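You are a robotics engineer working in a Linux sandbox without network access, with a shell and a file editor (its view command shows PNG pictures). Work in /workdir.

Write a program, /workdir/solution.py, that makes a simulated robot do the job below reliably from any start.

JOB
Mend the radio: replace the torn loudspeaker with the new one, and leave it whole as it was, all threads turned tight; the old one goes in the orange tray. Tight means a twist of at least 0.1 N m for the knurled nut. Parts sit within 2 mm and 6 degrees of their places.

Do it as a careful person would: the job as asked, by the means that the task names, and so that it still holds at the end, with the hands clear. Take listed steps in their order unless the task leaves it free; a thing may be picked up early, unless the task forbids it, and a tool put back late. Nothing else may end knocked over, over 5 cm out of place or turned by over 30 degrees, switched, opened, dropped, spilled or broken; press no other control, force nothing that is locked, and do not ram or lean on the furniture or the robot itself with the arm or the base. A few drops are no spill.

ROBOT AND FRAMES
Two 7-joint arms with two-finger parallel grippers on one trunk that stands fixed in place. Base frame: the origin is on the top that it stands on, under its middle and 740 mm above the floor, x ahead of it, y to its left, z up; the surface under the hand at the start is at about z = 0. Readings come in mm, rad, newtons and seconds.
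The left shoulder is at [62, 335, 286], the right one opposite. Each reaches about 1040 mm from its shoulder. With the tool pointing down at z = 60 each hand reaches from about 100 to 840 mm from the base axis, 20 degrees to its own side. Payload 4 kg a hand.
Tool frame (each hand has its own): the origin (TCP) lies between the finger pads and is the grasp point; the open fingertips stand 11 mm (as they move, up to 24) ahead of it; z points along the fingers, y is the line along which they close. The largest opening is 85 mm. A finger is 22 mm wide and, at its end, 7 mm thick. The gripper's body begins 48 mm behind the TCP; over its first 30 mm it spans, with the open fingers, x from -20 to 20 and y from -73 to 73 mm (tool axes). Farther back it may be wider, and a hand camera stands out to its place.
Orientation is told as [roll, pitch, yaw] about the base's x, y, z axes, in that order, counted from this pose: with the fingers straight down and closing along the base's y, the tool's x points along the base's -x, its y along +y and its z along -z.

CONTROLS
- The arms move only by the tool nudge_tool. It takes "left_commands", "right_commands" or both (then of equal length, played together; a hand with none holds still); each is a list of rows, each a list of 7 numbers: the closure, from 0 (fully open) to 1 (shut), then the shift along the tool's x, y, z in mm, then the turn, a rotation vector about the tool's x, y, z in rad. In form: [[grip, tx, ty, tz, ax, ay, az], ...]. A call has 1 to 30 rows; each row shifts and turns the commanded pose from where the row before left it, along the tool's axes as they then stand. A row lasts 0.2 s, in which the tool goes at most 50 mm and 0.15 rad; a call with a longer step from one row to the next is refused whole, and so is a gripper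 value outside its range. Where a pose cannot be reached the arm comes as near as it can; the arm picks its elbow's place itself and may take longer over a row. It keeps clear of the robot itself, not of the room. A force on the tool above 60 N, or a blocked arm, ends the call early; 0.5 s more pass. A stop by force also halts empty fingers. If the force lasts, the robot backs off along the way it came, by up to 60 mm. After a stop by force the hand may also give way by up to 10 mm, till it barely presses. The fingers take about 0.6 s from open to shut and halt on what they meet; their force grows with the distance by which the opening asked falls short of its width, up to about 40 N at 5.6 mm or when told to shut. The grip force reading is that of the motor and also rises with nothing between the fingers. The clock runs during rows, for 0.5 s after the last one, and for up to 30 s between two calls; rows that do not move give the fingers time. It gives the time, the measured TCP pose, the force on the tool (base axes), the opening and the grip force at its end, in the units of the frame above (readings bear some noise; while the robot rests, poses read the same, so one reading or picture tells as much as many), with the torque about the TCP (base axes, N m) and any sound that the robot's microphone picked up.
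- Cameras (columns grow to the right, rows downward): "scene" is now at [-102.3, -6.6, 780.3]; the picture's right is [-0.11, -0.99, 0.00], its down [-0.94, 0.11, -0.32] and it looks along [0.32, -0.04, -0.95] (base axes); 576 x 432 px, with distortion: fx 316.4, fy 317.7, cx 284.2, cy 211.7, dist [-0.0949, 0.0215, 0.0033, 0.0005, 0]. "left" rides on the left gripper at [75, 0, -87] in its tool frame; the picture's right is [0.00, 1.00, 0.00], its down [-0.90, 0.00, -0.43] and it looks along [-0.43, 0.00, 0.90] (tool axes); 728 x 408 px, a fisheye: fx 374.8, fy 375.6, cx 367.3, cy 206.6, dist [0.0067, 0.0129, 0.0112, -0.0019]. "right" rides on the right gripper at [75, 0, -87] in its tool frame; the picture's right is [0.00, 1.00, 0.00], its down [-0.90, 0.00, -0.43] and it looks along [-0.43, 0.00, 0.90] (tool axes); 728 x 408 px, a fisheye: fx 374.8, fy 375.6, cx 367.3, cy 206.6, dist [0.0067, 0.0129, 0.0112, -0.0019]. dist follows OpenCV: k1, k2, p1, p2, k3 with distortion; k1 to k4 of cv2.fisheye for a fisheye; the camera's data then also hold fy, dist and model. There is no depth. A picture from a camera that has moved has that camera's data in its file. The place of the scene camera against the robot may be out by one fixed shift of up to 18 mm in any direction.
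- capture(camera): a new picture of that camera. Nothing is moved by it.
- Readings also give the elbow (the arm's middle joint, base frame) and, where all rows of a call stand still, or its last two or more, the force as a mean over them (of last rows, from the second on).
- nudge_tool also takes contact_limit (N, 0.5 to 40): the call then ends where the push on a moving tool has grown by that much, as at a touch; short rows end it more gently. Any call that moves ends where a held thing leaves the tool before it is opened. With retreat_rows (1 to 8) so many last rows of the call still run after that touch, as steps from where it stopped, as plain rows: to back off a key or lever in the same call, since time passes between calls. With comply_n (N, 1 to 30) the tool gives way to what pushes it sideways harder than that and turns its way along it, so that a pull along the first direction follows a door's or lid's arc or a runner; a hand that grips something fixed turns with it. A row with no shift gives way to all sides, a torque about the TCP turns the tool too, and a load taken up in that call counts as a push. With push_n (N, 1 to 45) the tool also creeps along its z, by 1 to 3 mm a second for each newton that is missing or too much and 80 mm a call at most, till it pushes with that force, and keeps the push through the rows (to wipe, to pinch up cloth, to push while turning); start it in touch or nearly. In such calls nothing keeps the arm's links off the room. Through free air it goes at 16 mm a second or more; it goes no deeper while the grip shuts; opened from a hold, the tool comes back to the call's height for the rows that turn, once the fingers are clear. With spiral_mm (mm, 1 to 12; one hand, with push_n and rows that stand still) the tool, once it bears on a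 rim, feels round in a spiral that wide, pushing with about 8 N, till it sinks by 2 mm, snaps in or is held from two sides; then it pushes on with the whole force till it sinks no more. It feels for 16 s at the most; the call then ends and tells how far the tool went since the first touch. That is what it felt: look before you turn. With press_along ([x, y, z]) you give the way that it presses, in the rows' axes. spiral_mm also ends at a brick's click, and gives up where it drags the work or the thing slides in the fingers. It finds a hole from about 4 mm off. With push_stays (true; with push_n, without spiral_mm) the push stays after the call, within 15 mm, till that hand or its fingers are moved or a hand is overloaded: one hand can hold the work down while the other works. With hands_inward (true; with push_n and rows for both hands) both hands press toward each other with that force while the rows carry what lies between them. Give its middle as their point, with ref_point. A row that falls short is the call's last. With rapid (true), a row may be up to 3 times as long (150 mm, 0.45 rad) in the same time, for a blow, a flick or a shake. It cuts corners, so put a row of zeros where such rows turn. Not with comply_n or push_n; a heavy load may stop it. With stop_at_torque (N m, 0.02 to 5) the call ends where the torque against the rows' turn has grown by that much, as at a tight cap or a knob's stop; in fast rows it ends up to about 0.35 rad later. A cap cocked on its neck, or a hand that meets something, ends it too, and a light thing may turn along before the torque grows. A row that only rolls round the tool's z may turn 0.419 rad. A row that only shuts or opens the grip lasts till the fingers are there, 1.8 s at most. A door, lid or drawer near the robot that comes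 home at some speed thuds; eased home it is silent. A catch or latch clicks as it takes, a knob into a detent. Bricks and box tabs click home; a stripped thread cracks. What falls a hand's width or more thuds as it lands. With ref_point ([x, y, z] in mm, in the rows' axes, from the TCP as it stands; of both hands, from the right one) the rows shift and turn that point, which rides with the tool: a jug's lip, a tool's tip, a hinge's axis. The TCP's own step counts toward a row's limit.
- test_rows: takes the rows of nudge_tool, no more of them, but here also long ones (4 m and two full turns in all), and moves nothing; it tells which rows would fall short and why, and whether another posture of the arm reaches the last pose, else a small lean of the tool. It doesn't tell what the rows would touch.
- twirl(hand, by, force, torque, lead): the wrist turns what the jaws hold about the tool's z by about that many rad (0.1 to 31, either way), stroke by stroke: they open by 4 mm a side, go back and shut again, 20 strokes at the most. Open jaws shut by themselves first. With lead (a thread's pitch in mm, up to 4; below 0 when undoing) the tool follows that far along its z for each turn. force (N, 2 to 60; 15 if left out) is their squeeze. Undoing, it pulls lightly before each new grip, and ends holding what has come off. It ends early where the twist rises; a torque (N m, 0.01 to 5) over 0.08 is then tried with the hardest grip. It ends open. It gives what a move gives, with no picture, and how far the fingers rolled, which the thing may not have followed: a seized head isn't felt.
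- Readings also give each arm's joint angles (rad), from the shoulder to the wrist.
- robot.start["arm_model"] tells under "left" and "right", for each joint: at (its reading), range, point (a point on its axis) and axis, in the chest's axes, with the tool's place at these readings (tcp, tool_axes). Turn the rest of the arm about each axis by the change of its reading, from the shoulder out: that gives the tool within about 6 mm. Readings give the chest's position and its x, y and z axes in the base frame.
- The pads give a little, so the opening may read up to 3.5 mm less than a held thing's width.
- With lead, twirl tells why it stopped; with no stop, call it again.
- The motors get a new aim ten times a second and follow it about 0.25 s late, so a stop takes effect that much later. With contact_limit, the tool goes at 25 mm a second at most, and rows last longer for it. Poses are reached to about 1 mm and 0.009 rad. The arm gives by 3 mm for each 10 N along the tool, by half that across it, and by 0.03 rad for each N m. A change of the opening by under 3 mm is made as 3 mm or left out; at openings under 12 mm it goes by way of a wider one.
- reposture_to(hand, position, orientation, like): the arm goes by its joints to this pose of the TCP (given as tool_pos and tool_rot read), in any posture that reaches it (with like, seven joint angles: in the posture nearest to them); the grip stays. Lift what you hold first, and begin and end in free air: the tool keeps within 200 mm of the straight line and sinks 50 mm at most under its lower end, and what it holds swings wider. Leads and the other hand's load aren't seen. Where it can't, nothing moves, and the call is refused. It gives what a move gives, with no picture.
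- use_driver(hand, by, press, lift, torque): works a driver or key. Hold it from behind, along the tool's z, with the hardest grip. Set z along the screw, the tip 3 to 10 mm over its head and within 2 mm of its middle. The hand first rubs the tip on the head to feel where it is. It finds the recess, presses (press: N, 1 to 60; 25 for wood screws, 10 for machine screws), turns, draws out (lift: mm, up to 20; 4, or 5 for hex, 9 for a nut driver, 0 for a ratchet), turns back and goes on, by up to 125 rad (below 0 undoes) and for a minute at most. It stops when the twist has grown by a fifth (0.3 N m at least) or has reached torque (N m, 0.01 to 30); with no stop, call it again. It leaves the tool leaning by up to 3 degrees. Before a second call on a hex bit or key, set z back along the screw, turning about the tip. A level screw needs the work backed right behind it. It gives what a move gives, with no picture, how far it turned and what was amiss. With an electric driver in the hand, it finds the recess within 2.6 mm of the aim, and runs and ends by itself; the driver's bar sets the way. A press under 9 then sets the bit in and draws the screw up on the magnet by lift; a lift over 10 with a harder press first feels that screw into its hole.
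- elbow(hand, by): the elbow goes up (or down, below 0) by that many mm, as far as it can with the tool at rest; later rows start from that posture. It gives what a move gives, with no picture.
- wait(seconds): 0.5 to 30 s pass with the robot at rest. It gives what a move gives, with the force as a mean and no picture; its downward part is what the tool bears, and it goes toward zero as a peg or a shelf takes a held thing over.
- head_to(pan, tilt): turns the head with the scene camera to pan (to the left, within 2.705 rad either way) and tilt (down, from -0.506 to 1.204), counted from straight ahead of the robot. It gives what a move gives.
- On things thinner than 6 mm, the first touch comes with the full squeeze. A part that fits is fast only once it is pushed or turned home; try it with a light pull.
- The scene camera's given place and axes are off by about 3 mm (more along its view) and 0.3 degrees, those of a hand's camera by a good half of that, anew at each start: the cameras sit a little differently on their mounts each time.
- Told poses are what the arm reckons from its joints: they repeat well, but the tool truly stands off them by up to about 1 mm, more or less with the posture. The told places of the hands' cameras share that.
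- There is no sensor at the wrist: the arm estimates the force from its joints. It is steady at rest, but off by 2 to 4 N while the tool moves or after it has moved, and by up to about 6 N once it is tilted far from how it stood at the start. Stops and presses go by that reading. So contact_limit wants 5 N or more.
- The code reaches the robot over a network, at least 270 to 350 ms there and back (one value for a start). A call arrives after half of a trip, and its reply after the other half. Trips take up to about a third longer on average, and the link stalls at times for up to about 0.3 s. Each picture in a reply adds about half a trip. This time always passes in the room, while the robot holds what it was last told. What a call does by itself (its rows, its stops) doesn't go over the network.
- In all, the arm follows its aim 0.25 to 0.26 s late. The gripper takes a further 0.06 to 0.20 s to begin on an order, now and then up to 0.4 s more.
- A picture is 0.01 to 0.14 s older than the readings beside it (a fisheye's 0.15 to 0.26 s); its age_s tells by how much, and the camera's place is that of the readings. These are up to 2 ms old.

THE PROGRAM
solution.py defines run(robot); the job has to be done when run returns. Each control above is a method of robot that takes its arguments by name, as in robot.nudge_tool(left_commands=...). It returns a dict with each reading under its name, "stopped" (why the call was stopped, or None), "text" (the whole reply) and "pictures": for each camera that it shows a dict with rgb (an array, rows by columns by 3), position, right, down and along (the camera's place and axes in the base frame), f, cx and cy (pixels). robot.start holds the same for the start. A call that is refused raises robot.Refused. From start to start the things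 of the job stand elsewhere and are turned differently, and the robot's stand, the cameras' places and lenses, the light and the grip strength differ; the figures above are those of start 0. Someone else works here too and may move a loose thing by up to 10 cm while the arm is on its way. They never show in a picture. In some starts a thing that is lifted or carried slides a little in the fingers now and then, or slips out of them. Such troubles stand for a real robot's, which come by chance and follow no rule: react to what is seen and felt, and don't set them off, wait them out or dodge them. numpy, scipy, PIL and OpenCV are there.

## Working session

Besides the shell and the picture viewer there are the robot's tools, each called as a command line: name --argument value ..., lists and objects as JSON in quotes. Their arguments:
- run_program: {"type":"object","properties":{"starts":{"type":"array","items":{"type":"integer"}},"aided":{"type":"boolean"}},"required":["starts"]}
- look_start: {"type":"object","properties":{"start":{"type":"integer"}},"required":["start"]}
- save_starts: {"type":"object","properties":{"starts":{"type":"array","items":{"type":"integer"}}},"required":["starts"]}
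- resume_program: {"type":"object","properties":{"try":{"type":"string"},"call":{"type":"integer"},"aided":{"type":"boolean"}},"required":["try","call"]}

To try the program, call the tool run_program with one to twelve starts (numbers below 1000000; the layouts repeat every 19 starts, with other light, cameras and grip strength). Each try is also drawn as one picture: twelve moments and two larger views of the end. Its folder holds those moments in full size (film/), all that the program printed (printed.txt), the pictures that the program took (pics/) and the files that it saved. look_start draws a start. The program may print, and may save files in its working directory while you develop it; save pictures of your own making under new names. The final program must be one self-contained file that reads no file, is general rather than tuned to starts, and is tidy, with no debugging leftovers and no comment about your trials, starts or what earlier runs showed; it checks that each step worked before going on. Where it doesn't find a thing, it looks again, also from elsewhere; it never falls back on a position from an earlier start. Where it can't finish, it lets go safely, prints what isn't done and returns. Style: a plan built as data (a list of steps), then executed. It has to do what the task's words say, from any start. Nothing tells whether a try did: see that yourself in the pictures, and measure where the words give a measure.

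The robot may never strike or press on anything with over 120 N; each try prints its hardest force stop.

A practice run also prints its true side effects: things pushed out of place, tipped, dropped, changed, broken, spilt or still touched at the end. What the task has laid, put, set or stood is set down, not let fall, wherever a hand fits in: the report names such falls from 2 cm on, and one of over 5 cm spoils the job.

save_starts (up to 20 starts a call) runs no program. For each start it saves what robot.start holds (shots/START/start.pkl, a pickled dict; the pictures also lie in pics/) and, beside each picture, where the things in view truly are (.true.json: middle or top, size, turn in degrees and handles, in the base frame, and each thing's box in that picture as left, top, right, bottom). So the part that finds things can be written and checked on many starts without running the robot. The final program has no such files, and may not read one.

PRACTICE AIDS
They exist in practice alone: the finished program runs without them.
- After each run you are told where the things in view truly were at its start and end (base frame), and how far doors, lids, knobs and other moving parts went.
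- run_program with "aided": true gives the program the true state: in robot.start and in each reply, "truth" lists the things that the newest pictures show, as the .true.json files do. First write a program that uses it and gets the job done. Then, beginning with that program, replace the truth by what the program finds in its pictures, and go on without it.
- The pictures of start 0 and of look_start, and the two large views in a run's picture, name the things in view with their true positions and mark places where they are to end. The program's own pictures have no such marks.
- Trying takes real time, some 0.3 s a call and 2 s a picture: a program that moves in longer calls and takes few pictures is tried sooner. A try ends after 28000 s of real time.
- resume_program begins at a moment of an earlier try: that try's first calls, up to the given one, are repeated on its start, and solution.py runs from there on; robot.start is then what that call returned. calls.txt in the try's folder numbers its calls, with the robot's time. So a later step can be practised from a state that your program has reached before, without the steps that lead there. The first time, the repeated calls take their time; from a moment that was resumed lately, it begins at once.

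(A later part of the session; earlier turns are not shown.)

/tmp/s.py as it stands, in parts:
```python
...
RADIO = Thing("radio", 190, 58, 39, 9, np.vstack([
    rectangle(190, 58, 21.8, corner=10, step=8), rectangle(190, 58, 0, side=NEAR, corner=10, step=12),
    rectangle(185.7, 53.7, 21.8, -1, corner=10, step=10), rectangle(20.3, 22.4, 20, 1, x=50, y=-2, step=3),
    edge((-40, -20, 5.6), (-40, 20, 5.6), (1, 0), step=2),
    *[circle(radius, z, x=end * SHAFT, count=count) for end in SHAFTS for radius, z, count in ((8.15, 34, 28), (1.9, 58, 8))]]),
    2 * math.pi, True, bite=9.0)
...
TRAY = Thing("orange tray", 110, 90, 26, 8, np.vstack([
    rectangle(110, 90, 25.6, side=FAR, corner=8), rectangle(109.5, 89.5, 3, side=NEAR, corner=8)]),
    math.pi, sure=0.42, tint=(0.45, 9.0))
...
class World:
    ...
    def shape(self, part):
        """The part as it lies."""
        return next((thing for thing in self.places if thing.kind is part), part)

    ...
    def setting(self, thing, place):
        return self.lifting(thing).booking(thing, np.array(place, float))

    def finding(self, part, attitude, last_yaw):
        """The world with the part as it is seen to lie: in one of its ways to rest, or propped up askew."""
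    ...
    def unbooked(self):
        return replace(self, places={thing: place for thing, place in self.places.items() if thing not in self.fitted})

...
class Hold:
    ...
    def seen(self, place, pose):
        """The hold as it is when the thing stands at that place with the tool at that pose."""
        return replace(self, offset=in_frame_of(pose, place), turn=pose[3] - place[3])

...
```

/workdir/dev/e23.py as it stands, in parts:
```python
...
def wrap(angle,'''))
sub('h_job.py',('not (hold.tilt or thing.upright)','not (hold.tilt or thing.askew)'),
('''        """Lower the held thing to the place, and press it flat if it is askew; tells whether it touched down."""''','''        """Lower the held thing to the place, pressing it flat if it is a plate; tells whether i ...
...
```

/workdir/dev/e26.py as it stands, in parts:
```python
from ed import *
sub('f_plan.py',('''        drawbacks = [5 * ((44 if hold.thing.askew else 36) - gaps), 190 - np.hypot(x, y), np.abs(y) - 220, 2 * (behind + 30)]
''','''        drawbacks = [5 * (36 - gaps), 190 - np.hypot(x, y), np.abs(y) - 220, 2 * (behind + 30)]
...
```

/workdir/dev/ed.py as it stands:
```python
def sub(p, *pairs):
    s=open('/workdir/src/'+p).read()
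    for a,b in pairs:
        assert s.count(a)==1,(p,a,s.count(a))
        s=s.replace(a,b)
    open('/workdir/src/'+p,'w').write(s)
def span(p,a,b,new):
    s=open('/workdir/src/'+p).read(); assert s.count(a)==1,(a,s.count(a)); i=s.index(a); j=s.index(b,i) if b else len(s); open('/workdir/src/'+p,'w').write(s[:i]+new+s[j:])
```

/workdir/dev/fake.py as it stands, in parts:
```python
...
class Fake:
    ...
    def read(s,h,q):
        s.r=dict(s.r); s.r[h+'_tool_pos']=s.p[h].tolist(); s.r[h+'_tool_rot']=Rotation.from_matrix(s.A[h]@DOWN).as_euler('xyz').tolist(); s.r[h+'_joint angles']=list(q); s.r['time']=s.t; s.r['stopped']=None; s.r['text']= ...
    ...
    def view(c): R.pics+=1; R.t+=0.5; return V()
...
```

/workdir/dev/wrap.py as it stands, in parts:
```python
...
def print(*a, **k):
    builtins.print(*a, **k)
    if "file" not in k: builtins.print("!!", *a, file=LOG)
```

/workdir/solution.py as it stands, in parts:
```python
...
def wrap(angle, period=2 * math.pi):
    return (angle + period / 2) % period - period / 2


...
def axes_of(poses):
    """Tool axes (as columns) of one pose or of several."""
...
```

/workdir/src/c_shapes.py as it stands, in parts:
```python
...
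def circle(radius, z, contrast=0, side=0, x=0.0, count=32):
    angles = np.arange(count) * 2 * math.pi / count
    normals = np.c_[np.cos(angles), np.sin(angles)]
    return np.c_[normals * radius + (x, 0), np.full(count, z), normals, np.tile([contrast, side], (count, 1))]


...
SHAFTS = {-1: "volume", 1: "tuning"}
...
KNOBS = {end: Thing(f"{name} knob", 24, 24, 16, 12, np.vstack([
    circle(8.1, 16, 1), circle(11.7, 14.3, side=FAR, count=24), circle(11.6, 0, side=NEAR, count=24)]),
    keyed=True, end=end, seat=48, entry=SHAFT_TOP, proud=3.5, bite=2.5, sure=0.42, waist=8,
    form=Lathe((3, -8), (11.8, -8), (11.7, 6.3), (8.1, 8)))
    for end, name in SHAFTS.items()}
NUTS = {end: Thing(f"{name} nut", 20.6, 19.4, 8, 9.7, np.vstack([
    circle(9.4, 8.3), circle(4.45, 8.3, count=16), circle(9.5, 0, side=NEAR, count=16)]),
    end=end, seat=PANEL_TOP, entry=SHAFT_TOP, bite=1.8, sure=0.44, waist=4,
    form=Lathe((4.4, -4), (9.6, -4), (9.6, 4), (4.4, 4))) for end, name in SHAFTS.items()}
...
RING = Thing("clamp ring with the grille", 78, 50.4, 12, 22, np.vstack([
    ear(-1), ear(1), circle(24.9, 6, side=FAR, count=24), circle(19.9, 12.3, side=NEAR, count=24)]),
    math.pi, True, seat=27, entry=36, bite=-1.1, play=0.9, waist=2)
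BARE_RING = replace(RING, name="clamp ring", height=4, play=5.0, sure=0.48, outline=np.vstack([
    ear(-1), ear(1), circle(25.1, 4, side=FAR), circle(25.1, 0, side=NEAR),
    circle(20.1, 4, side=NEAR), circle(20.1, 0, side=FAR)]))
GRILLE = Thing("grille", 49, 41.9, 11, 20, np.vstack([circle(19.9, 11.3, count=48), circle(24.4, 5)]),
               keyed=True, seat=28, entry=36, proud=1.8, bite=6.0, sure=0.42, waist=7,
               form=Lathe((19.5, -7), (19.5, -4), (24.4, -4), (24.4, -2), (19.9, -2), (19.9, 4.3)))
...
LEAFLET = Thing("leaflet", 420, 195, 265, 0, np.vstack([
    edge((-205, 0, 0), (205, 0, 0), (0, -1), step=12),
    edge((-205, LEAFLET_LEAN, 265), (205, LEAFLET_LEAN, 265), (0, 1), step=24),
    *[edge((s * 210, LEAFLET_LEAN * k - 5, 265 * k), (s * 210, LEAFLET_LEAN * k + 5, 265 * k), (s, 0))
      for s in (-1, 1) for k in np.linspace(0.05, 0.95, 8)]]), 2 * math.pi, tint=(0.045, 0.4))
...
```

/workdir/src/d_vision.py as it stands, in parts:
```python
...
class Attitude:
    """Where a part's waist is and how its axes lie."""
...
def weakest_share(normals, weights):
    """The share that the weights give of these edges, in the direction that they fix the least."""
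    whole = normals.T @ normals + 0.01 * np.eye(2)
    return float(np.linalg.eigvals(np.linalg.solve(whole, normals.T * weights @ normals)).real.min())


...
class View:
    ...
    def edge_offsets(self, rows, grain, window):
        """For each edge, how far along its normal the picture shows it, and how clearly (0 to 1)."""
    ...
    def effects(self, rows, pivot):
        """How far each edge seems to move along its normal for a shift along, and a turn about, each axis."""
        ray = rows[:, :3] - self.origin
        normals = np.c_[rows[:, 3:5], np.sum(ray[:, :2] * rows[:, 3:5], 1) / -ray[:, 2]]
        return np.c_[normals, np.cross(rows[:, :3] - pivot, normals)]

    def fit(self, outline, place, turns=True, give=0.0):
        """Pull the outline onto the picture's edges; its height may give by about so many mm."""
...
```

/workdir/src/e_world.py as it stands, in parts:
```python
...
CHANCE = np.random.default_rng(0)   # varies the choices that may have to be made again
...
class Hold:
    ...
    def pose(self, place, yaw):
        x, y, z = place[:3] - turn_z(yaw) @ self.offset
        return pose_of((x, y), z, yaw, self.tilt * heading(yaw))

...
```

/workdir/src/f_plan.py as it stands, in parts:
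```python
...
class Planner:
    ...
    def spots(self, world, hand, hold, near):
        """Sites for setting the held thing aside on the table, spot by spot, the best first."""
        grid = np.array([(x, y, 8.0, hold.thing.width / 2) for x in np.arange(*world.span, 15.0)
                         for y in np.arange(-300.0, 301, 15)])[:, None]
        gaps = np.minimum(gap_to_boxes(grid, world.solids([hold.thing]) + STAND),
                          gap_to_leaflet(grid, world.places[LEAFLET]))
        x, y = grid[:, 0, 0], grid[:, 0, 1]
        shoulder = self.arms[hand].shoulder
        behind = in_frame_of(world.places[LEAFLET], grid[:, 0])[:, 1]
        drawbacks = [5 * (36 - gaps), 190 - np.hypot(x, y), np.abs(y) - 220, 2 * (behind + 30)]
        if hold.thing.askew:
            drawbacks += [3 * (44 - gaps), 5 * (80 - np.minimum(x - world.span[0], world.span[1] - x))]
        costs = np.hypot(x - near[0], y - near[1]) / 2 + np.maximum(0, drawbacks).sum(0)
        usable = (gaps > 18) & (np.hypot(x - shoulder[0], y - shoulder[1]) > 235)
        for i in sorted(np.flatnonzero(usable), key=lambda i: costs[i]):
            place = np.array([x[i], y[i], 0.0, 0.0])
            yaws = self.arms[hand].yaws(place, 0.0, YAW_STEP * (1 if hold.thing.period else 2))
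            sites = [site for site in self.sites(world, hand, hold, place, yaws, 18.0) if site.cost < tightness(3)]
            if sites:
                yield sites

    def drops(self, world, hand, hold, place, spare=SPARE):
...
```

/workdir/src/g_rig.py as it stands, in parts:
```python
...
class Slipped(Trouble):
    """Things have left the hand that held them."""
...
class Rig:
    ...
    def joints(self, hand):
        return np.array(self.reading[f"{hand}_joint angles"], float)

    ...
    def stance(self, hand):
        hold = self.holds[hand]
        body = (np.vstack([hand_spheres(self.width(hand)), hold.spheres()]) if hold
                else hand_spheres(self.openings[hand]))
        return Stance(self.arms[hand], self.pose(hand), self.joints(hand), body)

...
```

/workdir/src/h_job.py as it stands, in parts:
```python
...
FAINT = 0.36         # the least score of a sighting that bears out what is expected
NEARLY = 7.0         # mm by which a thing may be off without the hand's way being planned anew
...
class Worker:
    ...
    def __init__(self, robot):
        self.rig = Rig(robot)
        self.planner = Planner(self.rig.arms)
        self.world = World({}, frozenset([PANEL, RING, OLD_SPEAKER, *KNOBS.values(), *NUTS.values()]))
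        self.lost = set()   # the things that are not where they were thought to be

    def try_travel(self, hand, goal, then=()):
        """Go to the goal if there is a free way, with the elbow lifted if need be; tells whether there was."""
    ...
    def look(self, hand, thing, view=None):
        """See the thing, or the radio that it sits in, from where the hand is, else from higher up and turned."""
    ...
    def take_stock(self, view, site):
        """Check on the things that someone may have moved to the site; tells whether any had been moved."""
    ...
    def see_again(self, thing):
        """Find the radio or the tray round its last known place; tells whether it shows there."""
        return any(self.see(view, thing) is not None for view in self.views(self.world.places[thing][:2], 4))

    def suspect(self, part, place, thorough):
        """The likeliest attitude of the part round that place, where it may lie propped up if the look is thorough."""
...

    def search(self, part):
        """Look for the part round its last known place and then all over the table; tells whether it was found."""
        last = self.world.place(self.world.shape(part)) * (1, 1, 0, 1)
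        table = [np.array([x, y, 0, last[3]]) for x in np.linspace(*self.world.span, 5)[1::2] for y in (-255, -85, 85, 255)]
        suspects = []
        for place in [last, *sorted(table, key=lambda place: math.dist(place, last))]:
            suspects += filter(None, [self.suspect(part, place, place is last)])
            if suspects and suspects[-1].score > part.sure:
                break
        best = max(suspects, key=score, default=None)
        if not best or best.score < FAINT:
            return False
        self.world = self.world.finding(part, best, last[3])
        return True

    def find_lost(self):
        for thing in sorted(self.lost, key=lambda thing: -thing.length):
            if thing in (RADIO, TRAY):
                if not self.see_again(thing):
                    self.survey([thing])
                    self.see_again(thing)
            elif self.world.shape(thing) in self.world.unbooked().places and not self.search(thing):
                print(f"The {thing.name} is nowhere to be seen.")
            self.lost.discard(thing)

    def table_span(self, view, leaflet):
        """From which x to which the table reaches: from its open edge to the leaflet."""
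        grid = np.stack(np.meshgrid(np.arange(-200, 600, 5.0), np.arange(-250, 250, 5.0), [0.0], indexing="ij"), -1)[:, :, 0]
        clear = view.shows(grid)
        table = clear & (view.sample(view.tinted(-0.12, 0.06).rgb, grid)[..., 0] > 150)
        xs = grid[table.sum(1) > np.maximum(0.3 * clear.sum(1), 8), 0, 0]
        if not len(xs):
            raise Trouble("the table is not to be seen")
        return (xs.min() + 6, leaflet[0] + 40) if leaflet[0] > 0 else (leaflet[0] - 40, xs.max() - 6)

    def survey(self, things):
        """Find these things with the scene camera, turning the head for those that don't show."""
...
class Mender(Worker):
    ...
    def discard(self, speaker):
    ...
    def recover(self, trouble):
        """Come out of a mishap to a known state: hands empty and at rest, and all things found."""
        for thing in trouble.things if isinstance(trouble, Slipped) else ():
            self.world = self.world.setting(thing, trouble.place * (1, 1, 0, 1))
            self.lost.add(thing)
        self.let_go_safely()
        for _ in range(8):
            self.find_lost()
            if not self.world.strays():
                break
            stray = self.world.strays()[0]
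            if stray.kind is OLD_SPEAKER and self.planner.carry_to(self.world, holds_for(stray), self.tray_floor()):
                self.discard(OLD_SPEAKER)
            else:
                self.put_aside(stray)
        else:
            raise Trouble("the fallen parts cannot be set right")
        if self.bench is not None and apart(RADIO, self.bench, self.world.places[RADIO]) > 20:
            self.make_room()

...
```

View /workdir/runs/037_start4/film.png

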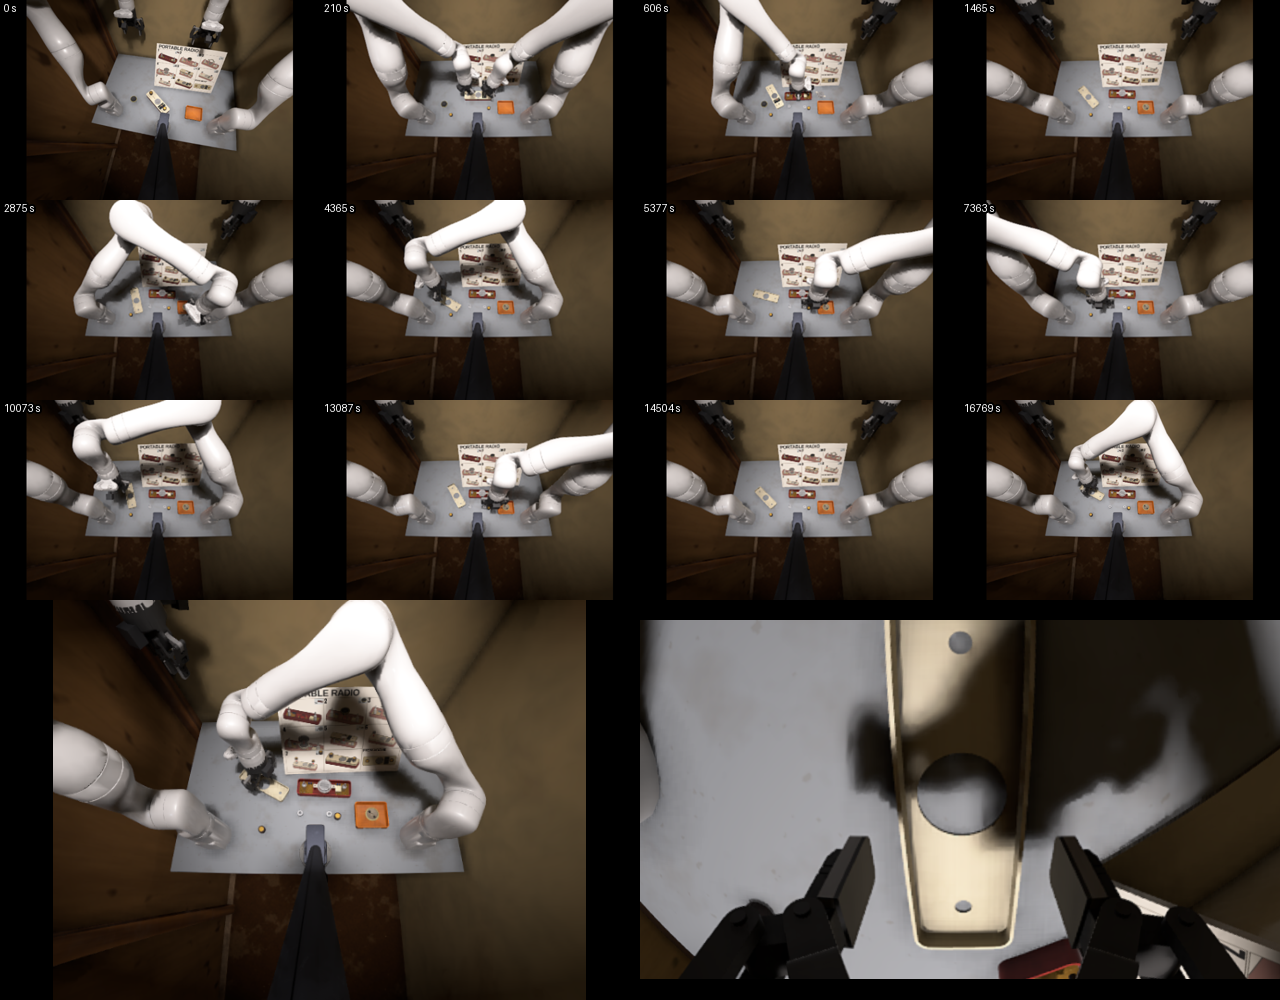

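```bash
cd /workdir/dev; cat > e27.py <<'E'
from ed import *
sub('f_plan.py',('''            drawbacks += [3 * (44 - gaps), 5 * (80 - np.minimum(x - world.span[0], world.span[1] - x))]
''','''            drawbacks += [3 * (44 - gaps), 2 * (130 - x), 5 * (80 - np.minimum(x - world.span[0], world.span[1] - x))]
'''))
span('h_job.py','    def search(self, part):','    def table_span(','''    def search(self, part):
        """Look for the part round its last known place and then all over the table."""
        last = self.world.place(self.world.shape(part)) * (1, 1, 0, 1)
        table = [np.array([x, y, 0, last[3]]) for x in np.linspace(*self.world.span, 5)[1::2]
                 for y in (-255, -85, 85, 255)]
        suspects = []
        for place in [last, *sorted(table, key=lambda place: math.dist(place, last))][:self.looks_left]:
            self.looks_left -= 1
            suspects += filter(None, [self.suspect(part, place, place is last)])
            if suspects and suspects[-1].score > part.sure:
                break
        best = max(suspects, key=score, default=None)
        if best and best.score > FAINT:
            self.world = self.world.finding(part, best, last[3])
        else:
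            print(f"The {part.name} is nowhere to be seen.")
            self.world = self.world.setting(part, last)

    def find_lost(self):
        for thing in sorted(self.lost, key=lambda thing: -thing.length):
            if thing in (RADIO, TRAY) and not self.see_again(thing):
                self.survey([thing])
                self.see_again(thing)
            elif thing.seat and self.world.shape(thing) in self.world.unbooked().places:
                self.search(thing)
            self.lost.discard(thing)

''')
sub('h_job.py',('''        self.lost = set()   # the things that are not where they were thought to be
''','''        self.lost = set()      # the things that are not where they were thought to be
        self.looks_left = 20   # at how many more places the hands will search for lost parts
'''),('for _ in range(8):\n            self.find_lost()','for _ in range(7):\n            self.find_lost()'))
E
python3 e27.py; (timeout 100 python3 rt.py 1 30 > /tmp/f1.txt 2>&1 & timeout 100 python3 rt.py 2 30 > /tmp/f2.txt 2>&1; wait); cat /tmp/f1.txt /tmp/f2.txt | grep -c OK;  cat /tmp/f1.txt /tmp/f2.txt | awk -F"@" '/FAIL/' | cut -c1-200; cd ..; awk 'length>120 {print FILENAME":"FNR": "$0}' src/*.py; cat src/*.py > /tmp/s.py; python3 - <<'E'
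import ast,re,collections
s=open('/tmp/s.py').read(); t=ast.parse(s); c=collections.Counter(re.findall(r'[A-Za-z_]\w*',s))
names=[n.name for n in ast.walk(t) if isinstance(n,(ast.FunctionDef,ast.ClassDef))]+[n.id for n in ast.walk(t) if isinstance(n,ast.Name) and isinstance(n.ctx,ast.Store)]
print('used once:',sorted({n for n in names if c[n]<2}))
import builtins
defined=set(names)|{a.arg for n in ast.walk(t) if isinstance(n,ast.arguments) for a in n.args+[x for x in (n.vararg,n.kwarg) if x]}|set(dir(builtins))|{(a.asname or a.name) for n in ast.walk(t) if isinstance(n,(ast.Import,ast.ImportFrom)) for a in n.names}|{'error'}
print('undefined:',{n.id for n in ast.walk(t) if isinstance(n,ast.Name) and n.id not in defined})
E
```

```text
57
029_start24 7 tuning knob 90@ [159. -18.] ['0.0>0.0 90@97,210', '0.0>0.0 90@97,210', '0.0>0.0 90@97,210', '0.0>0.0 90@97,210', '0.0>0.0 90@97,210', '0.0>0.0 90@97,210'] FAIL 1s
029_start24 9 tuning nut 90@ [259.  46.] ['STUCK'] FAIL 1s
029_start22 7 tuning knob 180@ [122.  85.] ['0.5>-0.8 90@92,240', '-0.2>-0.2 90@137,270', '-0.2>-0.2 90@137,270', '-0.2>-0.2 90@137,270', '-0.2>-0.2 90@137,15', '0.2>0.2 90@137,15'] FAIL 2s
src/c_shapes.py:174:     *[circle(radius, z, x=end * SHAFT, count=count) for end in SHAFTS for radius, z, count in ((8.15, 34, 28), (1.9, 58, 8))]]),
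src/c_shapes.py:176: SOCKET = np.vstack([circle(15, 10.5, count=24), *[rectangle(7.7, 3.6, 13, 1, x=end * 19, corner=0.3, step=2) for end in SHAFTS]])
src/d_vision.py:258:                 tables.append(np.c_[view.effects(rows, waist), np.transpose(view.edge_offsets(rows, grain, pixels * grain)),
src/d_vision.py:266:     return Attitude(waist, frame, weakest_share(table[:, :2], support) * min(1.0, len(table) / (len(table) + sum(hidden)) / 0.7))
src/e_world.py:163:         tops = [part for end in SHAFTS for part in [part for part in (KNOBS[end], NUTS[end]) if part in self.fitted][:1]]
src/g_rig.py:72:         raise Slipped([BARE_RING, GRILLE] if hold.thing.kind is RING else [hold.thing.kind], hold.place(self.pose(hand)))
src/g_rig.py:133:         self.reading = self.robot.reposture_to(hand=hand, position=stance.pose[:3].tolist(), like=stance.joints.tolist(),
src/h_job.py:177:         grid = np.stack(np.meshgrid(np.arange(-200, 600, 5.0), np.arange(-250, 250, 5.0), [0.0], indexing="ij"), -1)[:, :, 0]
src/h_job.py:199:                 self.world = replace(self.world.setting(LEAFLET, leaflet.place), span=self.table_span(view, leaflet.place))
src/h_job.py:245:         return self.look(pick.hand, thing, view) < NEARLY and (thing in self.world.fitted or not self.take_stock(view, pick))
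src/h_job.py:434:             shots.append((view, axes_of(self.rig.pose(hand)), view.fit(outline, self.world.places[RADIO], give=7.0).place))
used once: ['run']
undefined: set()
```

```bash
cd /workdir/dev; cat > e28.py <<'E'
from ed import *
sub('f_plan.py',('''            if sites:
                yield sites
''','''            if sites:
                yield [replace(site, cost=site.cost + CHANCE.uniform(0, 25) * hold.thing.askew) for site in sites]
'''))
sub('c_shapes.py',(''' for end in SHAFTS for radius, z, count in ((8.15, 34, 28), (1.9, 58, 8))]]),''',''' for end in SHAFTS
      for radius, z, count in ((8.15, 34, 28), (1.9, 58, 8))]]),'''),
('''SOCKET = np.vstack([circle(15, 10.5, count=24), *[rect''','''SOCKET = np.vstack([circle(15, 10.5, count=24),
                    *[rect'''))
sub('d_vision.py',('''                tables.append(np.c_[view.effects(rows, waist), np.transpose(view.edge_offsets(rows, grain, pixels * grain)),
                                    np.full(len(rows), grain)])
''','''                offset, clarity = view.edge_offsets(rows, grain, pixels * grain)
                tables.append(np.c_[view.effects(rows, waist), offset, clarity, np.full(len(rows), grain)])
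'''),
('''    return Attitude(waist, frame, weakest_share(table[:, :2], support) * min(1.0, len(table) / (len(table) + sum(hidden)) / 0.7))''',
'''    seen = len(table) / (len(table) + sum(hidden))
    return Attitude(waist, frame, weakest_share(table[:, :2], support) * min(1.0, seen / 0.7))'''))
sub('e_world.py',('''        tops = [part for end in SHAFTS for part in [part for part in (KNOBS[end], NUTS[end]) if part in self.fitted][:1]]
''','''        tops = [KNOBS[end] if KNOBS[end] in self.fitted else nut for end, nut in NUTS.items() if nut in self.fitted]
'''))
sub('g_rig.py',('''        raise Slipped([BARE_RING, GRILLE] if hold.thing.kind is RING else [hold.thing.kind], hold.place(self.pose(hand)))
''','''        things = [BARE_RING, GRILLE] if hold.thing.kind is RING else [hold.thing.kind]
        raise Slipped(things, hold.place(self.pose(hand)))
'''),
('''position=stance.pose[:3].tolist(), like=stance.joints.tolist(),
                                               orientation=[0.0, 0.0, float(wrap(stance.pose[3]))])''','''position=stance.pose[:3].tolist(),
                                               orientation=[0.0, 0.0, float(wrap(stance.pose[3]))],
                                               like=stance.joints.tolist())'''))
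sub('h_job.py',('''        grid = np.stack(np.meshgrid(np.arange(-200, 600, 5.0), np.arange(-250, 250, 5.0), [0.0], indexing="ij"), -1)[:, :, 0]
''','''        x, y = np.mgrid[-200:600:5.0, -250:250:5.0]
        grid = np.dstack([x, y, 0 * x])
'''),
('''                self.world = replace(self.world.setting(LEAFLET, leaflet.place), span=self.table_span(view, leaflet.place))
''','''                span = self.table_span(view, leaflet.place)
                self.world = replace(self.world.setting(LEAFLET, leaflet.place), span=span)
'''),
('''        return self.look(pick.hand, thing, view) < NEARLY and (thing in self.world.fitted or not self.take_stock(view, pick))
''','''        in_place = self.look(pick.hand, thing, view) < NEARLY
        return in_place and (thing in self.world.fitted or not self.take_stock(view, pick))
'''),
('''            shots.append((view, axes_of(self.rig.pose(hand)), view.fit(outline, self.world.places[RADIO], give=7.0).place))
''','''            sighting = view.fit(outline, self.world.places[RADIO], give=7.0)
            shots.append((view, axes_of(self.rig.pose(hand)), sighting.place))
'''))
E
python3 e28.py; (timeout 100 python3 rt.py 1 30 > /tmp/f1.txt 2>&1; timeout 100 python3 fake.py 0 7 16 > /tmp/f3.txt 2>&1) & (timeout 100 python3 rt.py 2 30 > /tmp/f2.txt 2>&1; timeout 100 python3 fake.py 1 9 18 > /tmp/f4.txt 2>&1); wait; cat /tmp/f1.txt /tmp/f2.txt | grep -c OK;  cat /tmp/f1.txt /tmp/f2.txt | awk -F"@" '/FAIL/' | cut -c1-200; cat /tmp/f3.txt /tmp/f4.txt | cut -c1-100; cd ..; cat src/*.py > solution.py; python3 -m py_compile solution.py; awk 'length>120' solution.py | wc -l; head -5 solution.py; mkdir -p bak3; cp src/*.py bak3/
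```

```text
58
029_start24 9 tuning nut 90@ [259.  46.] ['STUCK'] FAIL 1s
029_start23 13 new loudspeaker 90@ [139.  13.] ['0.0>0.0 90@141,225', '0.0>0.0 90@141,225', '0.0>0.0 90@141,225', '0.0>0.0 90@141,225', '0.0>0.0 90@156,240', '0.0>0.0 90@141,225'] FAIL 1s
0 ok  sim 896 calls 270 pics 40 cpu 14 {'room': 0.15, 'rep': 23.0}
7 ok  sim 936 calls 287 pics 46 cpu 12 {'room': 0.17, 'rep': 22.0}
16 ok  sim 897 calls 286 pics 46 cpu 15 {'room': 0.1, 'rep': 20.0}
1 ok  sim 929 calls 288 pics 46 cpu 15 {'room': 0.11, 'rep': 23.0}
9 ok  sim 916 calls 289 pics 46 cpu 19 {'room': 0.07, 'rep': 24.0, 'elb': 1.0}
18 ok  sim 923 calls 286 pics 46 cpu 15 {'room': 0.08, 'rep': 21.0, 'elb': 1.0}
0
import contextlib
import copy
import itertools
import math
from dataclasses import dataclass, replace
```

```bash
cd /workdir && ls && wc -l solution.py && cat src/*.py | diff - solution.py && echo same && head -30 solution.py
```

```text
__pycache__
bak
bak2
bak3
dev
old
pics
runs
shots
solution.py
src
start0
2319 solution.py
same
import contextlib
import copy
import itertools
import math
from dataclasses import dataclass, replace

import cv2
import numpy as np
from scipy.ndimage import gaussian_filter1d
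from scipy.spatial.transform import Rotation

HANDS = ("left", "right")
OTHER = {"left": "right", "right": "left"}
SIDE = {"left": 1, "right": -1}
DOWN = np.diag([-1.0, 1.0, -1.0])


class Trouble(Exception):
    """A step could not be done."""


# ---------------------------------------------------------------- geometry
# A pose is [x, y, z, yaw, lean_x, lean_y]: the tool points down, is turned by yaw and is then
# leant, the wrist going toward (lean_x, lean_y) by the length of that vector in rad.
# A place is [x, y, z, yaw]: the middle of an upright thing's underside, and the way of its length.

def first(option):
    return option[0]
```

run_program --starts '[100,101,102,103,104,105,106,107,108,109]'

```text
start 100: the program ran to its end; ended at 1241 s after 376 calls; force stops 0; side effects: none; picture: runs/038_start100/film.png
truly, at the start (base frame, mm): radio case middle [193.0, 72.0, 29.0], turned -88.0 degrees; new loudspeaker middle [45.0, 96.0, 12.0], turned 38.0 degrees; speaker grille middle [193.0, 72.0, 34.0], turned -88.0 degrees; radio front panel middle [193.0, 72.0, 29.0], turned -88.0 degrees; knurled nut middle [190.0, 142.0, 40.0], turned -88.0 degrees; radio knob middle [190.0, 142.0, 56.0], turned -88.0 degrees; knurled nut middle [195.0, 2.0, 40.0], turned -88.0 degrees; radio knob middle [195.0, 2.0, 56.0], turned -88.0 degrees; orange tray top [181.0, -195.0, 4.0], turned 73.0 degrees; leaflet middle [374.0, -44.0, 133.0], turned -86.0 degrees; orange tray middle [181.0, -195.0, 13.0], turned 73.0 degrees
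truly, at the end (base frame, mm): radio case middle [193.0, 66.0, 29.0], turned -88.0 degrees; speaker grille middle [193.0, 67.0, 34.0], turned -88.0 degrees; radio front panel middle [193.0, 67.0, 29.0], turned -88.0 degrees; knurled nut middle [191.0, 136.0, 40.0], turned -103.0 degrees; radio knob middle [191.0, 136.0, 56.0], turned -88.0 degrees; knurled nut middle [195.0, -4.0, 40.0], turned -56.0 degrees; radio knob middle [195.0, -4.0, 56.0], turned -89.0 degrees; torn loudspeaker middle [181.0, -196.0, 16.0], turned -93.0 degrees; orange tray top [181.0, -195.0, 4.0], turned 72.0 degrees; leaflet middle [374.0, -44.0, 133.0], turned -86.0 degrees
The radio is mended, and the torn loudspeaker is in the tray.

start 101: the program ran to its end; ended at 1306 s after 407 calls; force stops 0; side effects: none; picture: runs/038_start101/film.png
truly, at the start (base frame, mm): radio case middle [162.0, 120.0, 29.0], turned -93.0 degrees; new loudspeaker middle [64.0, 100.0, 12.0], turned 42.0 degrees; speaker grille middle [162.0, 120.0, 34.0], turned -93.0 degrees; radio front panel middle [162.0, 120.0, 29.0], turned -93.0 degrees; knurled nut middle [166.0, 190.0, 40.0], turned -93.0 degrees; radio knob middle [166.0, 190.0, 56.0], turned -93.0 degrees; knurled nut middle [159.0, 50.0, 40.0], turned -93.0 degrees; radio knob middle [159.0, 50.0, 56.0], turned -93.0 degrees; orange tray top [130.0, -140.0, 4.0], turned -90.0 degrees; leaflet middle [362.0, -12.0, 133.0], turned -92.0 degrees; orange tray middle [130.0, -140.0, 13.0], turned -90.0 degrees
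truly, at the end (base frame, mm): radio case middle [163.0, 120.0, 29.0], turned -93.0 degrees; speaker grille middle [163.0, 120.0, 34.0], turned -93.0 degrees; radio front panel middle [163.0, 120.0, 29.0], turned -93.0 degrees; knurled nut middle [167.0, 190.0, 40.0], turned -144.0 degrees; radio knob middle [167.0, 190.0, 56.0], turned -93.0 degrees; knurled nut middle [160.0, 50.0, 40.0], turned -73.0 degrees; radio knob middle [160.0, 50.0, 56.0], turned -94.0 degrees; torn loudspeaker middle [131.0, -144.0, 16.0], turned -89.0 degrees; orange tray top [130.0, -140.0, 4.0], turned -90.0 degrees
While trying to set the volume nut on its shaft: no hand can carry the volume nut from where it is.
While trying to set the volume nut on its shaft: the fingers met something on their way round the volume nut.
The radio is mended, and the torn loudspeaker is in the tray.

start 102: the program ran to its end; ended at 42 s after 12 calls; force stops 0; side effects: none; picture: runs/038_start102/film.png
truly, at the start (base frame, mm): radio case middle [107.0, -19.0, 29.0], turned 81.0 degrees; new loudspeaker middle [-2.0, -156.0, 12.0], turned 120.0 degrees; speaker grille middle [107.0, -19.0, 34.0], turned 81.0 degrees; radio front panel middle [107.0, -19.0, 29.0], turned 81.0 degrees; radio knob middle [96.0, -88.0, 56.0], turned 81.0 degrees; knurled nut middle [119.0, 50.0, 40.0], turned 81.0 degrees; radio knob middle [119.0, 50.0, 56.0], turned 81.0 degrees; orange tray top [0.0, 166.0, 4.0], turned 81.0 degrees
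truly, at the end (base frame, mm): radio case middle [107.0, -19.0, 29.0], turned 81.0 degrees; new loudspeaker middle [-2.0, -156.0, 12.0], turned 120.0 degrees; speaker grille middle [107.0, -19.0, 34.0], turned 81.0 degrees; radio front panel middle [107.0, -19.0, 29.0], turned 81.0 degrees; radio knob middle [96.0, -88.0, 56.0], turned 81.0 degrees; knurled nut middle [119.0, 50.0, 40.0], turned 81.0 degrees; radio knob middle [119.0, 50.0, 56.0], turned 81.0 degrees; orange tray top [0.0, 166.0, 4.0], turned 81.0 degrees
While trying to set the radio where both hands can work on it: there is no place where both hands can work on the radio.
While trying to set the radio where both hands can work on it: there is no place where both hands can work on the radio.
While trying to set the radio where both hands can work on it: there is no place where both hands can work on the radio.
While trying to set the radio where both hands can work on it: there is no place where both hands can work on the radio.
While trying to set the radio where both hands can work on it: there is no place where both hands can work on the radio.
While trying to set the radio where both hands can work on it: there is no place where both hands can work on the radio.
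While trying to set the radio where both hands can work on it: there is no place where both hands can work on the radio.
Not done: set the radio where both hands can work on it; true up the left hand's camera; true up the right hand's camera; bring the new loudspeaker within reach; pull off the volume knob; pull off the tuning knob; unscrew the volume nut; unscrew the tuning nut; lift off the front panel; lift out the clamp ring with the grille; lay the torn loudspeaker in the tray; seat the new loudspeaker; put back the clamp ring with the grille; put back the front panel; set the volume nut on its shaft; turn the volume nut tight; set the tuning nut on its shaft; turn the tuning nut tight; press on the volume knob; press on the tuning knob; put the radio back in its place; take the hands clear.

start 103: the program ran to its end; ended at 1123 s after 338 calls; force stops 0; side effects: none; picture: runs/038_start103/film.png
truly, at the start (base frame, mm): radio case middle [180.0, -14.0, 29.0], turned -75.0 degrees; new loudspeaker middle [135.0, 177.0, 12.0], turned 63.0 degrees; speaker grille middle [180.0, -14.0, 34.0], turned -75.0 degrees; radio front panel middle [180.0, -14.0, 29.0], turned -75.0 degrees; knurled nut middle [162.0, 53.0, 40.0], turned -75.0 degrees; radio knob middle [162.0, 53.0, 56.0], turned -75.0 degrees; knurled nut middle [198.0, -82.0, 40.0], turned -75.0 degrees; radio knob middle [198.0, -82.0, 56.0], turned -75.0 degrees; orange tray top [130.0, -190.0, 4.0], turned -90.0 degrees; leaflet middle [364.0, -37.0, 133.0], turned -90.0 degrees; orange tray middle [130.0, -190.0, 13.0], turned -90.0 degrees
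truly, at the end (base frame, mm): radio case middle [184.0, -13.0, 29.0], turned -77.0 degrees; speaker grille middle [184.0, -14.0, 34.0], turned -78.0 degrees; radio front panel middle [184.0, -13.0, 29.0], turned -77.0 degrees; knurled nut middle [168.0, 55.0, 40.0], turned -130.0 degrees; radio knob middle [168.0, 55.0, 56.0], turned -77.0 degrees; knurled nut middle [199.0, -82.0, 40.0], turned -8.0 degrees; radio knob middle [199.0, -82.0, 56.0], turned -78.0 degrees; torn loudspeaker middle [130.0, -190.0, 16.0], turned -74.0 degrees; orange tray top [130.0, -190.0, 4.0], turned -90.0 degrees; leaflet middle [364.0, -37.0, 133.0], turned -90.0 degrees
The radio is mended, and the torn loudspeaker is in the tray.

start 104: the program ran to its end; ended at 1148 s after 357 calls; force stops 0; side effects: none; picture: runs/038_start104/film.png
truly, at the start (base frame, mm): radio case middle [233.0, 89.0, 29.0], turned 96.0 degrees; new loudspeaker middle [-1.0, 126.0, 12.0], turned 167.0 degrees; speaker grille middle [233.0, 89.0, 34.0], turned 96.0 degrees; radio front panel middle [233.0, 89.0, 29.0], turned 96.0 degrees; knurled nut middle [240.0, 19.0, 40.0], turned 96.0 degrees; radio knob middle [240.0, 19.0, 56.0], turned 96.0 degrees; knurled nut middle [226.0, 158.0, 40.0], turned 96.0 degrees; radio knob middle [226.0, 158.0, 56.0], turned 96.0 degrees; orange tray top [120.0, 190.0, 4.0], turned 90.0 degrees; orange tray middle [120.0, 190.0, 13.0], turned 90.0 degrees
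truly, at the end (base frame, mm): radio case middle [232.0, 90.0, 29.0], turned 96.0 degrees; speaker grille middle [233.0, 90.0, 34.0], turned 98.0 degrees; radio front panel middle [232.0, 90.0, 29.0], turned 96.0 degrees; knurled nut middle [239.0, 20.0, 40.0], turned 94.0 degrees; radio knob middle [239.0, 20.0, 56.0], turned 96.0 degrees; knurled nut middle [225.0, 159.0, 40.0], turned 63.0 degrees; radio knob middle [225.0, 159.0, 56.0], turned 96.0 degrees; torn loudspeaker middle [121.0, 190.0, 16.0], turned 45.0 degrees; orange tray top [120.0, 190.0, 4.0], turned 90.0 degrees
The radio is mended, and the torn loudspeaker is in the tray.

start 105: the program ran to its end; ended at 1303 s after 396 calls; force stops 0; side effects: none; picture: runs/038_start105/film.png
truly, at the start (base frame, mm): radio case middle [140.0, 70.0, 29.0], turned -111.0 degrees; new loudspeaker middle [145.0, 265.0, 12.0], turned 3.0 degrees; speaker grille middle [140.0, 70.0, 34.0], turned -111.0 degrees; radio front panel middle [140.0, 70.0, 29.0], turned -111.0 degrees; knurled nut middle [164.0, 135.0, 40.0], turned -111.0 degrees; radio knob middle [164.0, 135.0, 56.0], turned -111.0 degrees; knurled nut middle [115.0, 4.0, 40.0], turned -111.0 degrees; radio knob middle [115.0, 4.0, 56.0], turned -111.0 degrees; orange tray top [130.0, -140.0, 4.0], turned -90.0 degrees; leaflet middle [374.0, 37.0, 133.0], turned -99.0 degrees; orange tray middle [130.0, -140.0, 13.0], turned -90.0 degrees
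truly, at the end (base frame, mm): radio case middle [139.0, 69.0, 29.0], turned -111.0 degrees; speaker grille middle [139.0, 70.0, 34.0], turned -110.0 degrees; radio front panel middle [139.0, 70.0, 29.0], turned -110.0 degrees; knurled nut middle [163.0, 135.0, 40.0], turned -151.0 degrees; radio knob middle [163.0, 135.0, 56.0], turned -111.0 degrees; knurled nut middle [114.0, 4.0, 40.0], turned -123.0 degrees; radio knob middle [114.0, 4.0, 56.0], turned -111.0 degrees; torn loudspeaker middle [129.0, -140.0, 16.0], turned -90.0 degrees; orange tray top [130.0, -140.0, 4.0], turned -90.0 degrees; leaflet middle [374.0, 37.0, 133.0], turned -99.0 degrees
While trying to seat the new loudspeaker: no hand can carry the new loudspeaker from where it is.
The radio is mended, and the torn loudspeaker is in the tray.

start 106: the program ran to its end; ended at 765 s after 231 calls; force stops 0; side effects: none; picture: runs/038_start106/film.png
truly, at the start (base frame, mm): radio case middle [149.0, 77.0, 29.0], turned -125.0 degrees; new loudspeaker middle [166.0, 300.0, 12.0], turned 23.0 degrees; speaker grille middle [149.0, 77.0, 34.0], turned -125.0 degrees; radio front panel middle [149.0, 77.0, 29.0], turned -125.0 degrees; knurled nut middle [189.0, 134.0, 40.0], turned -125.0 degrees; radio knob middle [189.0, 134.0, 56.0], turned -125.0 degrees; knurled nut middle [109.0, 19.0, 40.0], turned -125.0 degrees; radio knob middle [109.0, 19.0, 56.0], turned -125.0 degrees; orange tray top [130.0, -140.0, 4.0], turned -90.0 degrees; leaflet middle [378.0, 47.0, 133.0], turned -85.0 degrees; orange tray middle [130.0, -140.0, 13.0], turned -90.0 degrees
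truly, at the end (base frame, mm): radio case middle [227.0, 0.0, 29.0], turned -88.0 degrees; new loudspeaker middle [227.0, 0.0, 16.0], turned -48.0 degrees; clamp ring middle [188.0, -1.0, 17.0], turned -93.0 degrees; speaker grille middle [247.0, -150.0, 6.0], turned -120.0 degrees; radio front panel middle [140.0, 132.0, 7.0], turned -90.0 degrees; knurled nut middle [37.0, -196.0, 4.0], turned -163.0 degrees; radio knob middle [231.0, 134.0, 8.0], turned 180.0 degrees; knurled nut middle [68.0, 180.0, 4.0], turned 98.0 degrees; radio knob middle [215.0, 195.0, 8.0], turned -119.0 degrees; torn loudspeaker middle [129.0, -141.0, 16.0], turned -90.0 degrees; orange tray top [130.0, -140.0, 4.0], turned -90.0 degrees; leaflet middle [378.0, 47.0, 133.0], turned -85.0 degrees
While trying to put back the clamp ring with the grille: the clamp ring slipped out of the fingers.
While trying to put back the clamp ring with the grille: no hand can carry the clamp ring from where it is.
While trying to put back the clamp ring with the grille: no hand can carry the clamp ring from where it is.
While trying to put back the clamp ring with the grille: no hand can carry the clamp ring from where it is.
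While trying to put back the clamp ring with the grille: no hand can carry the clamp ring from where it is.
While trying to put back the clamp ring with the grille: no hand can carry the clamp ring from where it is.
While trying to put back the clamp ring with the grille: no hand can carry the clamp ring from where it is.
Not done: put back the clamp ring with the grille; put back the front panel; set the volume nut on its shaft; turn the volume nut tight; set the tuning nut on its shaft; turn the tuning nut tight; press on the volume knob; press on the tuning knob; put the radio back in its place; take the hands clear.

start 107: the program ran to its end; ended at 1252 s after 402 calls; force stops 0; side effects: none; picture: runs/038_start107/film.png
truly, at the start (base frame, mm): radio case middle [189.0, 172.0, 29.0], turned -111.0 degrees; new loudspeaker middle [67.0, 242.0, 12.0], turned -84.0 degrees; speaker grille middle [189.0, 172.0, 34.0], turned -111.0 degrees; radio front panel middle [189.0, 172.0, 29.0], turned -111.0 degrees; knurled nut middle [213.0, 237.0, 40.0], turned -111.0 degrees; radio knob middle [213.0, 237.0, 56.0], turned -111.0 degrees; knurled nut middle [164.0, 106.0, 40.0], turned -111.0 degrees; radio knob middle [164.0, 106.0, 56.0], turned -111.0 degrees; orange tray top [157.0, -85.0, 4.0], turned -27.0 degrees; leaflet middle [396.0, -32.0, 133.0], turned -82.0 degrees; orange tray middle [157.0, -85.0, 13.0], turned -27.0 degrees
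truly, at the end (base frame, mm): radio case middle [189.0, 172.0, 29.0], turned -110.0 degrees; speaker grille middle [189.0, 172.0, 34.0], turned -109.0 degrees; radio front panel middle [190.0, 172.0, 29.0], turned -110.0 degrees; knurled nut middle [213.0, 237.0, 40.0], turned -140.0 degrees; radio knob middle [213.0, 237.0, 56.0], turned -111.0 degrees; knurled nut middle [165.0, 106.0, 40.0], turned -109.0 degrees; radio knob middle [165.0, 106.0, 56.0], turned -110.0 degrees; torn loudspeaker middle [159.0, -84.0, 16.0], turned -87.0 degrees; orange tray top [157.0, -85.0, 4.0], turned -27.0 degrees; leaflet middle [396.0, -32.0, 133.0], turned -82.0 degrees
While trying to put back the front panel: the front panel does not go into its seat.
The radio is mended, and the torn loudspeaker is in the tray.

start 108: the program ran to its end; ended at 1114 s after 339 calls; force stops 0; side effects: none; picture: runs/038_start108/film.png
truly, at the start (base frame, mm): radio case middle [206.0, 46.0, 29.0], turned -97.0 degrees; new loudspeaker middle [127.0, 201.0, 12.0], turned -62.0 degrees; speaker grille middle [206.0, 46.0, 34.0], turned -97.0 degrees; radio front panel middle [206.0, 46.0, 29.0], turned -97.0 degrees; knurled nut middle [215.0, 116.0, 40.0], turned -97.0 degrees; radio knob middle [215.0, 116.0, 56.0], turned -97.0 degrees; knurled nut middle [198.0, -23.0, 40.0], turned -97.0 degrees; radio knob middle [198.0, -23.0, 56.0], turned -97.0 degrees; orange tray top [130.0, -140.0, 4.0], turned -90.0 degrees; leaflet middle [393.0, -33.0, 133.0], turned -87.0 degrees; orange tray middle [130.0, -140.0, 13.0], turned -90.0 degrees
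truly, at the end (base frame, mm): radio case middle [207.0, 46.0, 29.0], turned -101.0 degrees; speaker grille middle [207.0, 47.0, 34.0], turned -100.0 degrees; radio front panel middle [208.0, 47.0, 29.0], turned -101.0 degrees; knurled nut middle [220.0, 115.0, 40.0], turned 107.0 degrees; radio knob middle [220.0, 115.0, 56.0], turned -102.0 degrees; knurled nut middle [194.0, -22.0, 40.0], turned -82.0 degrees; radio knob middle [194.0, -22.0, 56.0], turned -100.0 degrees; torn loudspeaker middle [131.0, -141.0, 16.0], turned -104.0 degrees; orange tray top [130.0, -140.0, 4.0], turned -90.0 degrees; leaflet middle [393.0, -33.0, 133.0], turned -87.0 degrees
The radio is mended, and the torn loudspeaker is in the tray.

start 109: the program ran to its end; ended at 1150 s after 360 calls; force stops 0; side effects: none; picture: runs/038_start109/film.png
truly, at the start (base frame, mm): radio case middle [169.0, 136.0, 29.0], turned -84.0 degrees; new loudspeaker middle [63.0, 186.0, 12.0], turned -156.0 degrees; speaker grille middle [169.0, 136.0, 34.0], turned -84.0 degrees; radio front panel middle [169.0, 136.0, 29.0], turned -84.0 degrees; knurled nut middle [161.0, 206.0, 40.0], turned -84.0 degrees; radio knob middle [161.0, 206.0, 56.0], turned -84.0 degrees; knurled nut middle [176.0, 66.0, 40.0], turned -84.0 degrees; radio knob middle [176.0, 66.0, 56.0], turned -84.0 degrees; orange tray top [131.0, -97.0, 4.0], turned -173.0 degrees; leaflet middle [378.0, -17.0, 133.0], turned -97.0 degrees; orange tray middle [131.0, -97.0, 13.0], turned -173.0 degrees
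truly, at the end (base frame, mm): radio case middle [170.0, 133.0, 29.0], turned -84.0 degrees; speaker grille middle [170.0, 134.0, 34.0], turned -83.0 degrees; radio front panel middle [170.0, 134.0, 29.0], turned -84.0 degrees; knurled nut middle [162.0, 203.0, 40.0], turned -97.0 degrees; radio knob middle [162.0, 203.0, 56.0], turned -85.0 degrees; knurled nut middle [177.0, 64.0, 40.0], turned -85.0 degrees; radio knob middle [177.0, 64.0, 56.0], turned -84.0 degrees; torn loudspeaker middle [131.0, -97.0, 16.0], turned -82.0 degrees; orange tray top [131.0, -97.0, 4.0], turned -173.0 degrees
The radio is mended, and the torn loudspeaker is in the tray.
```

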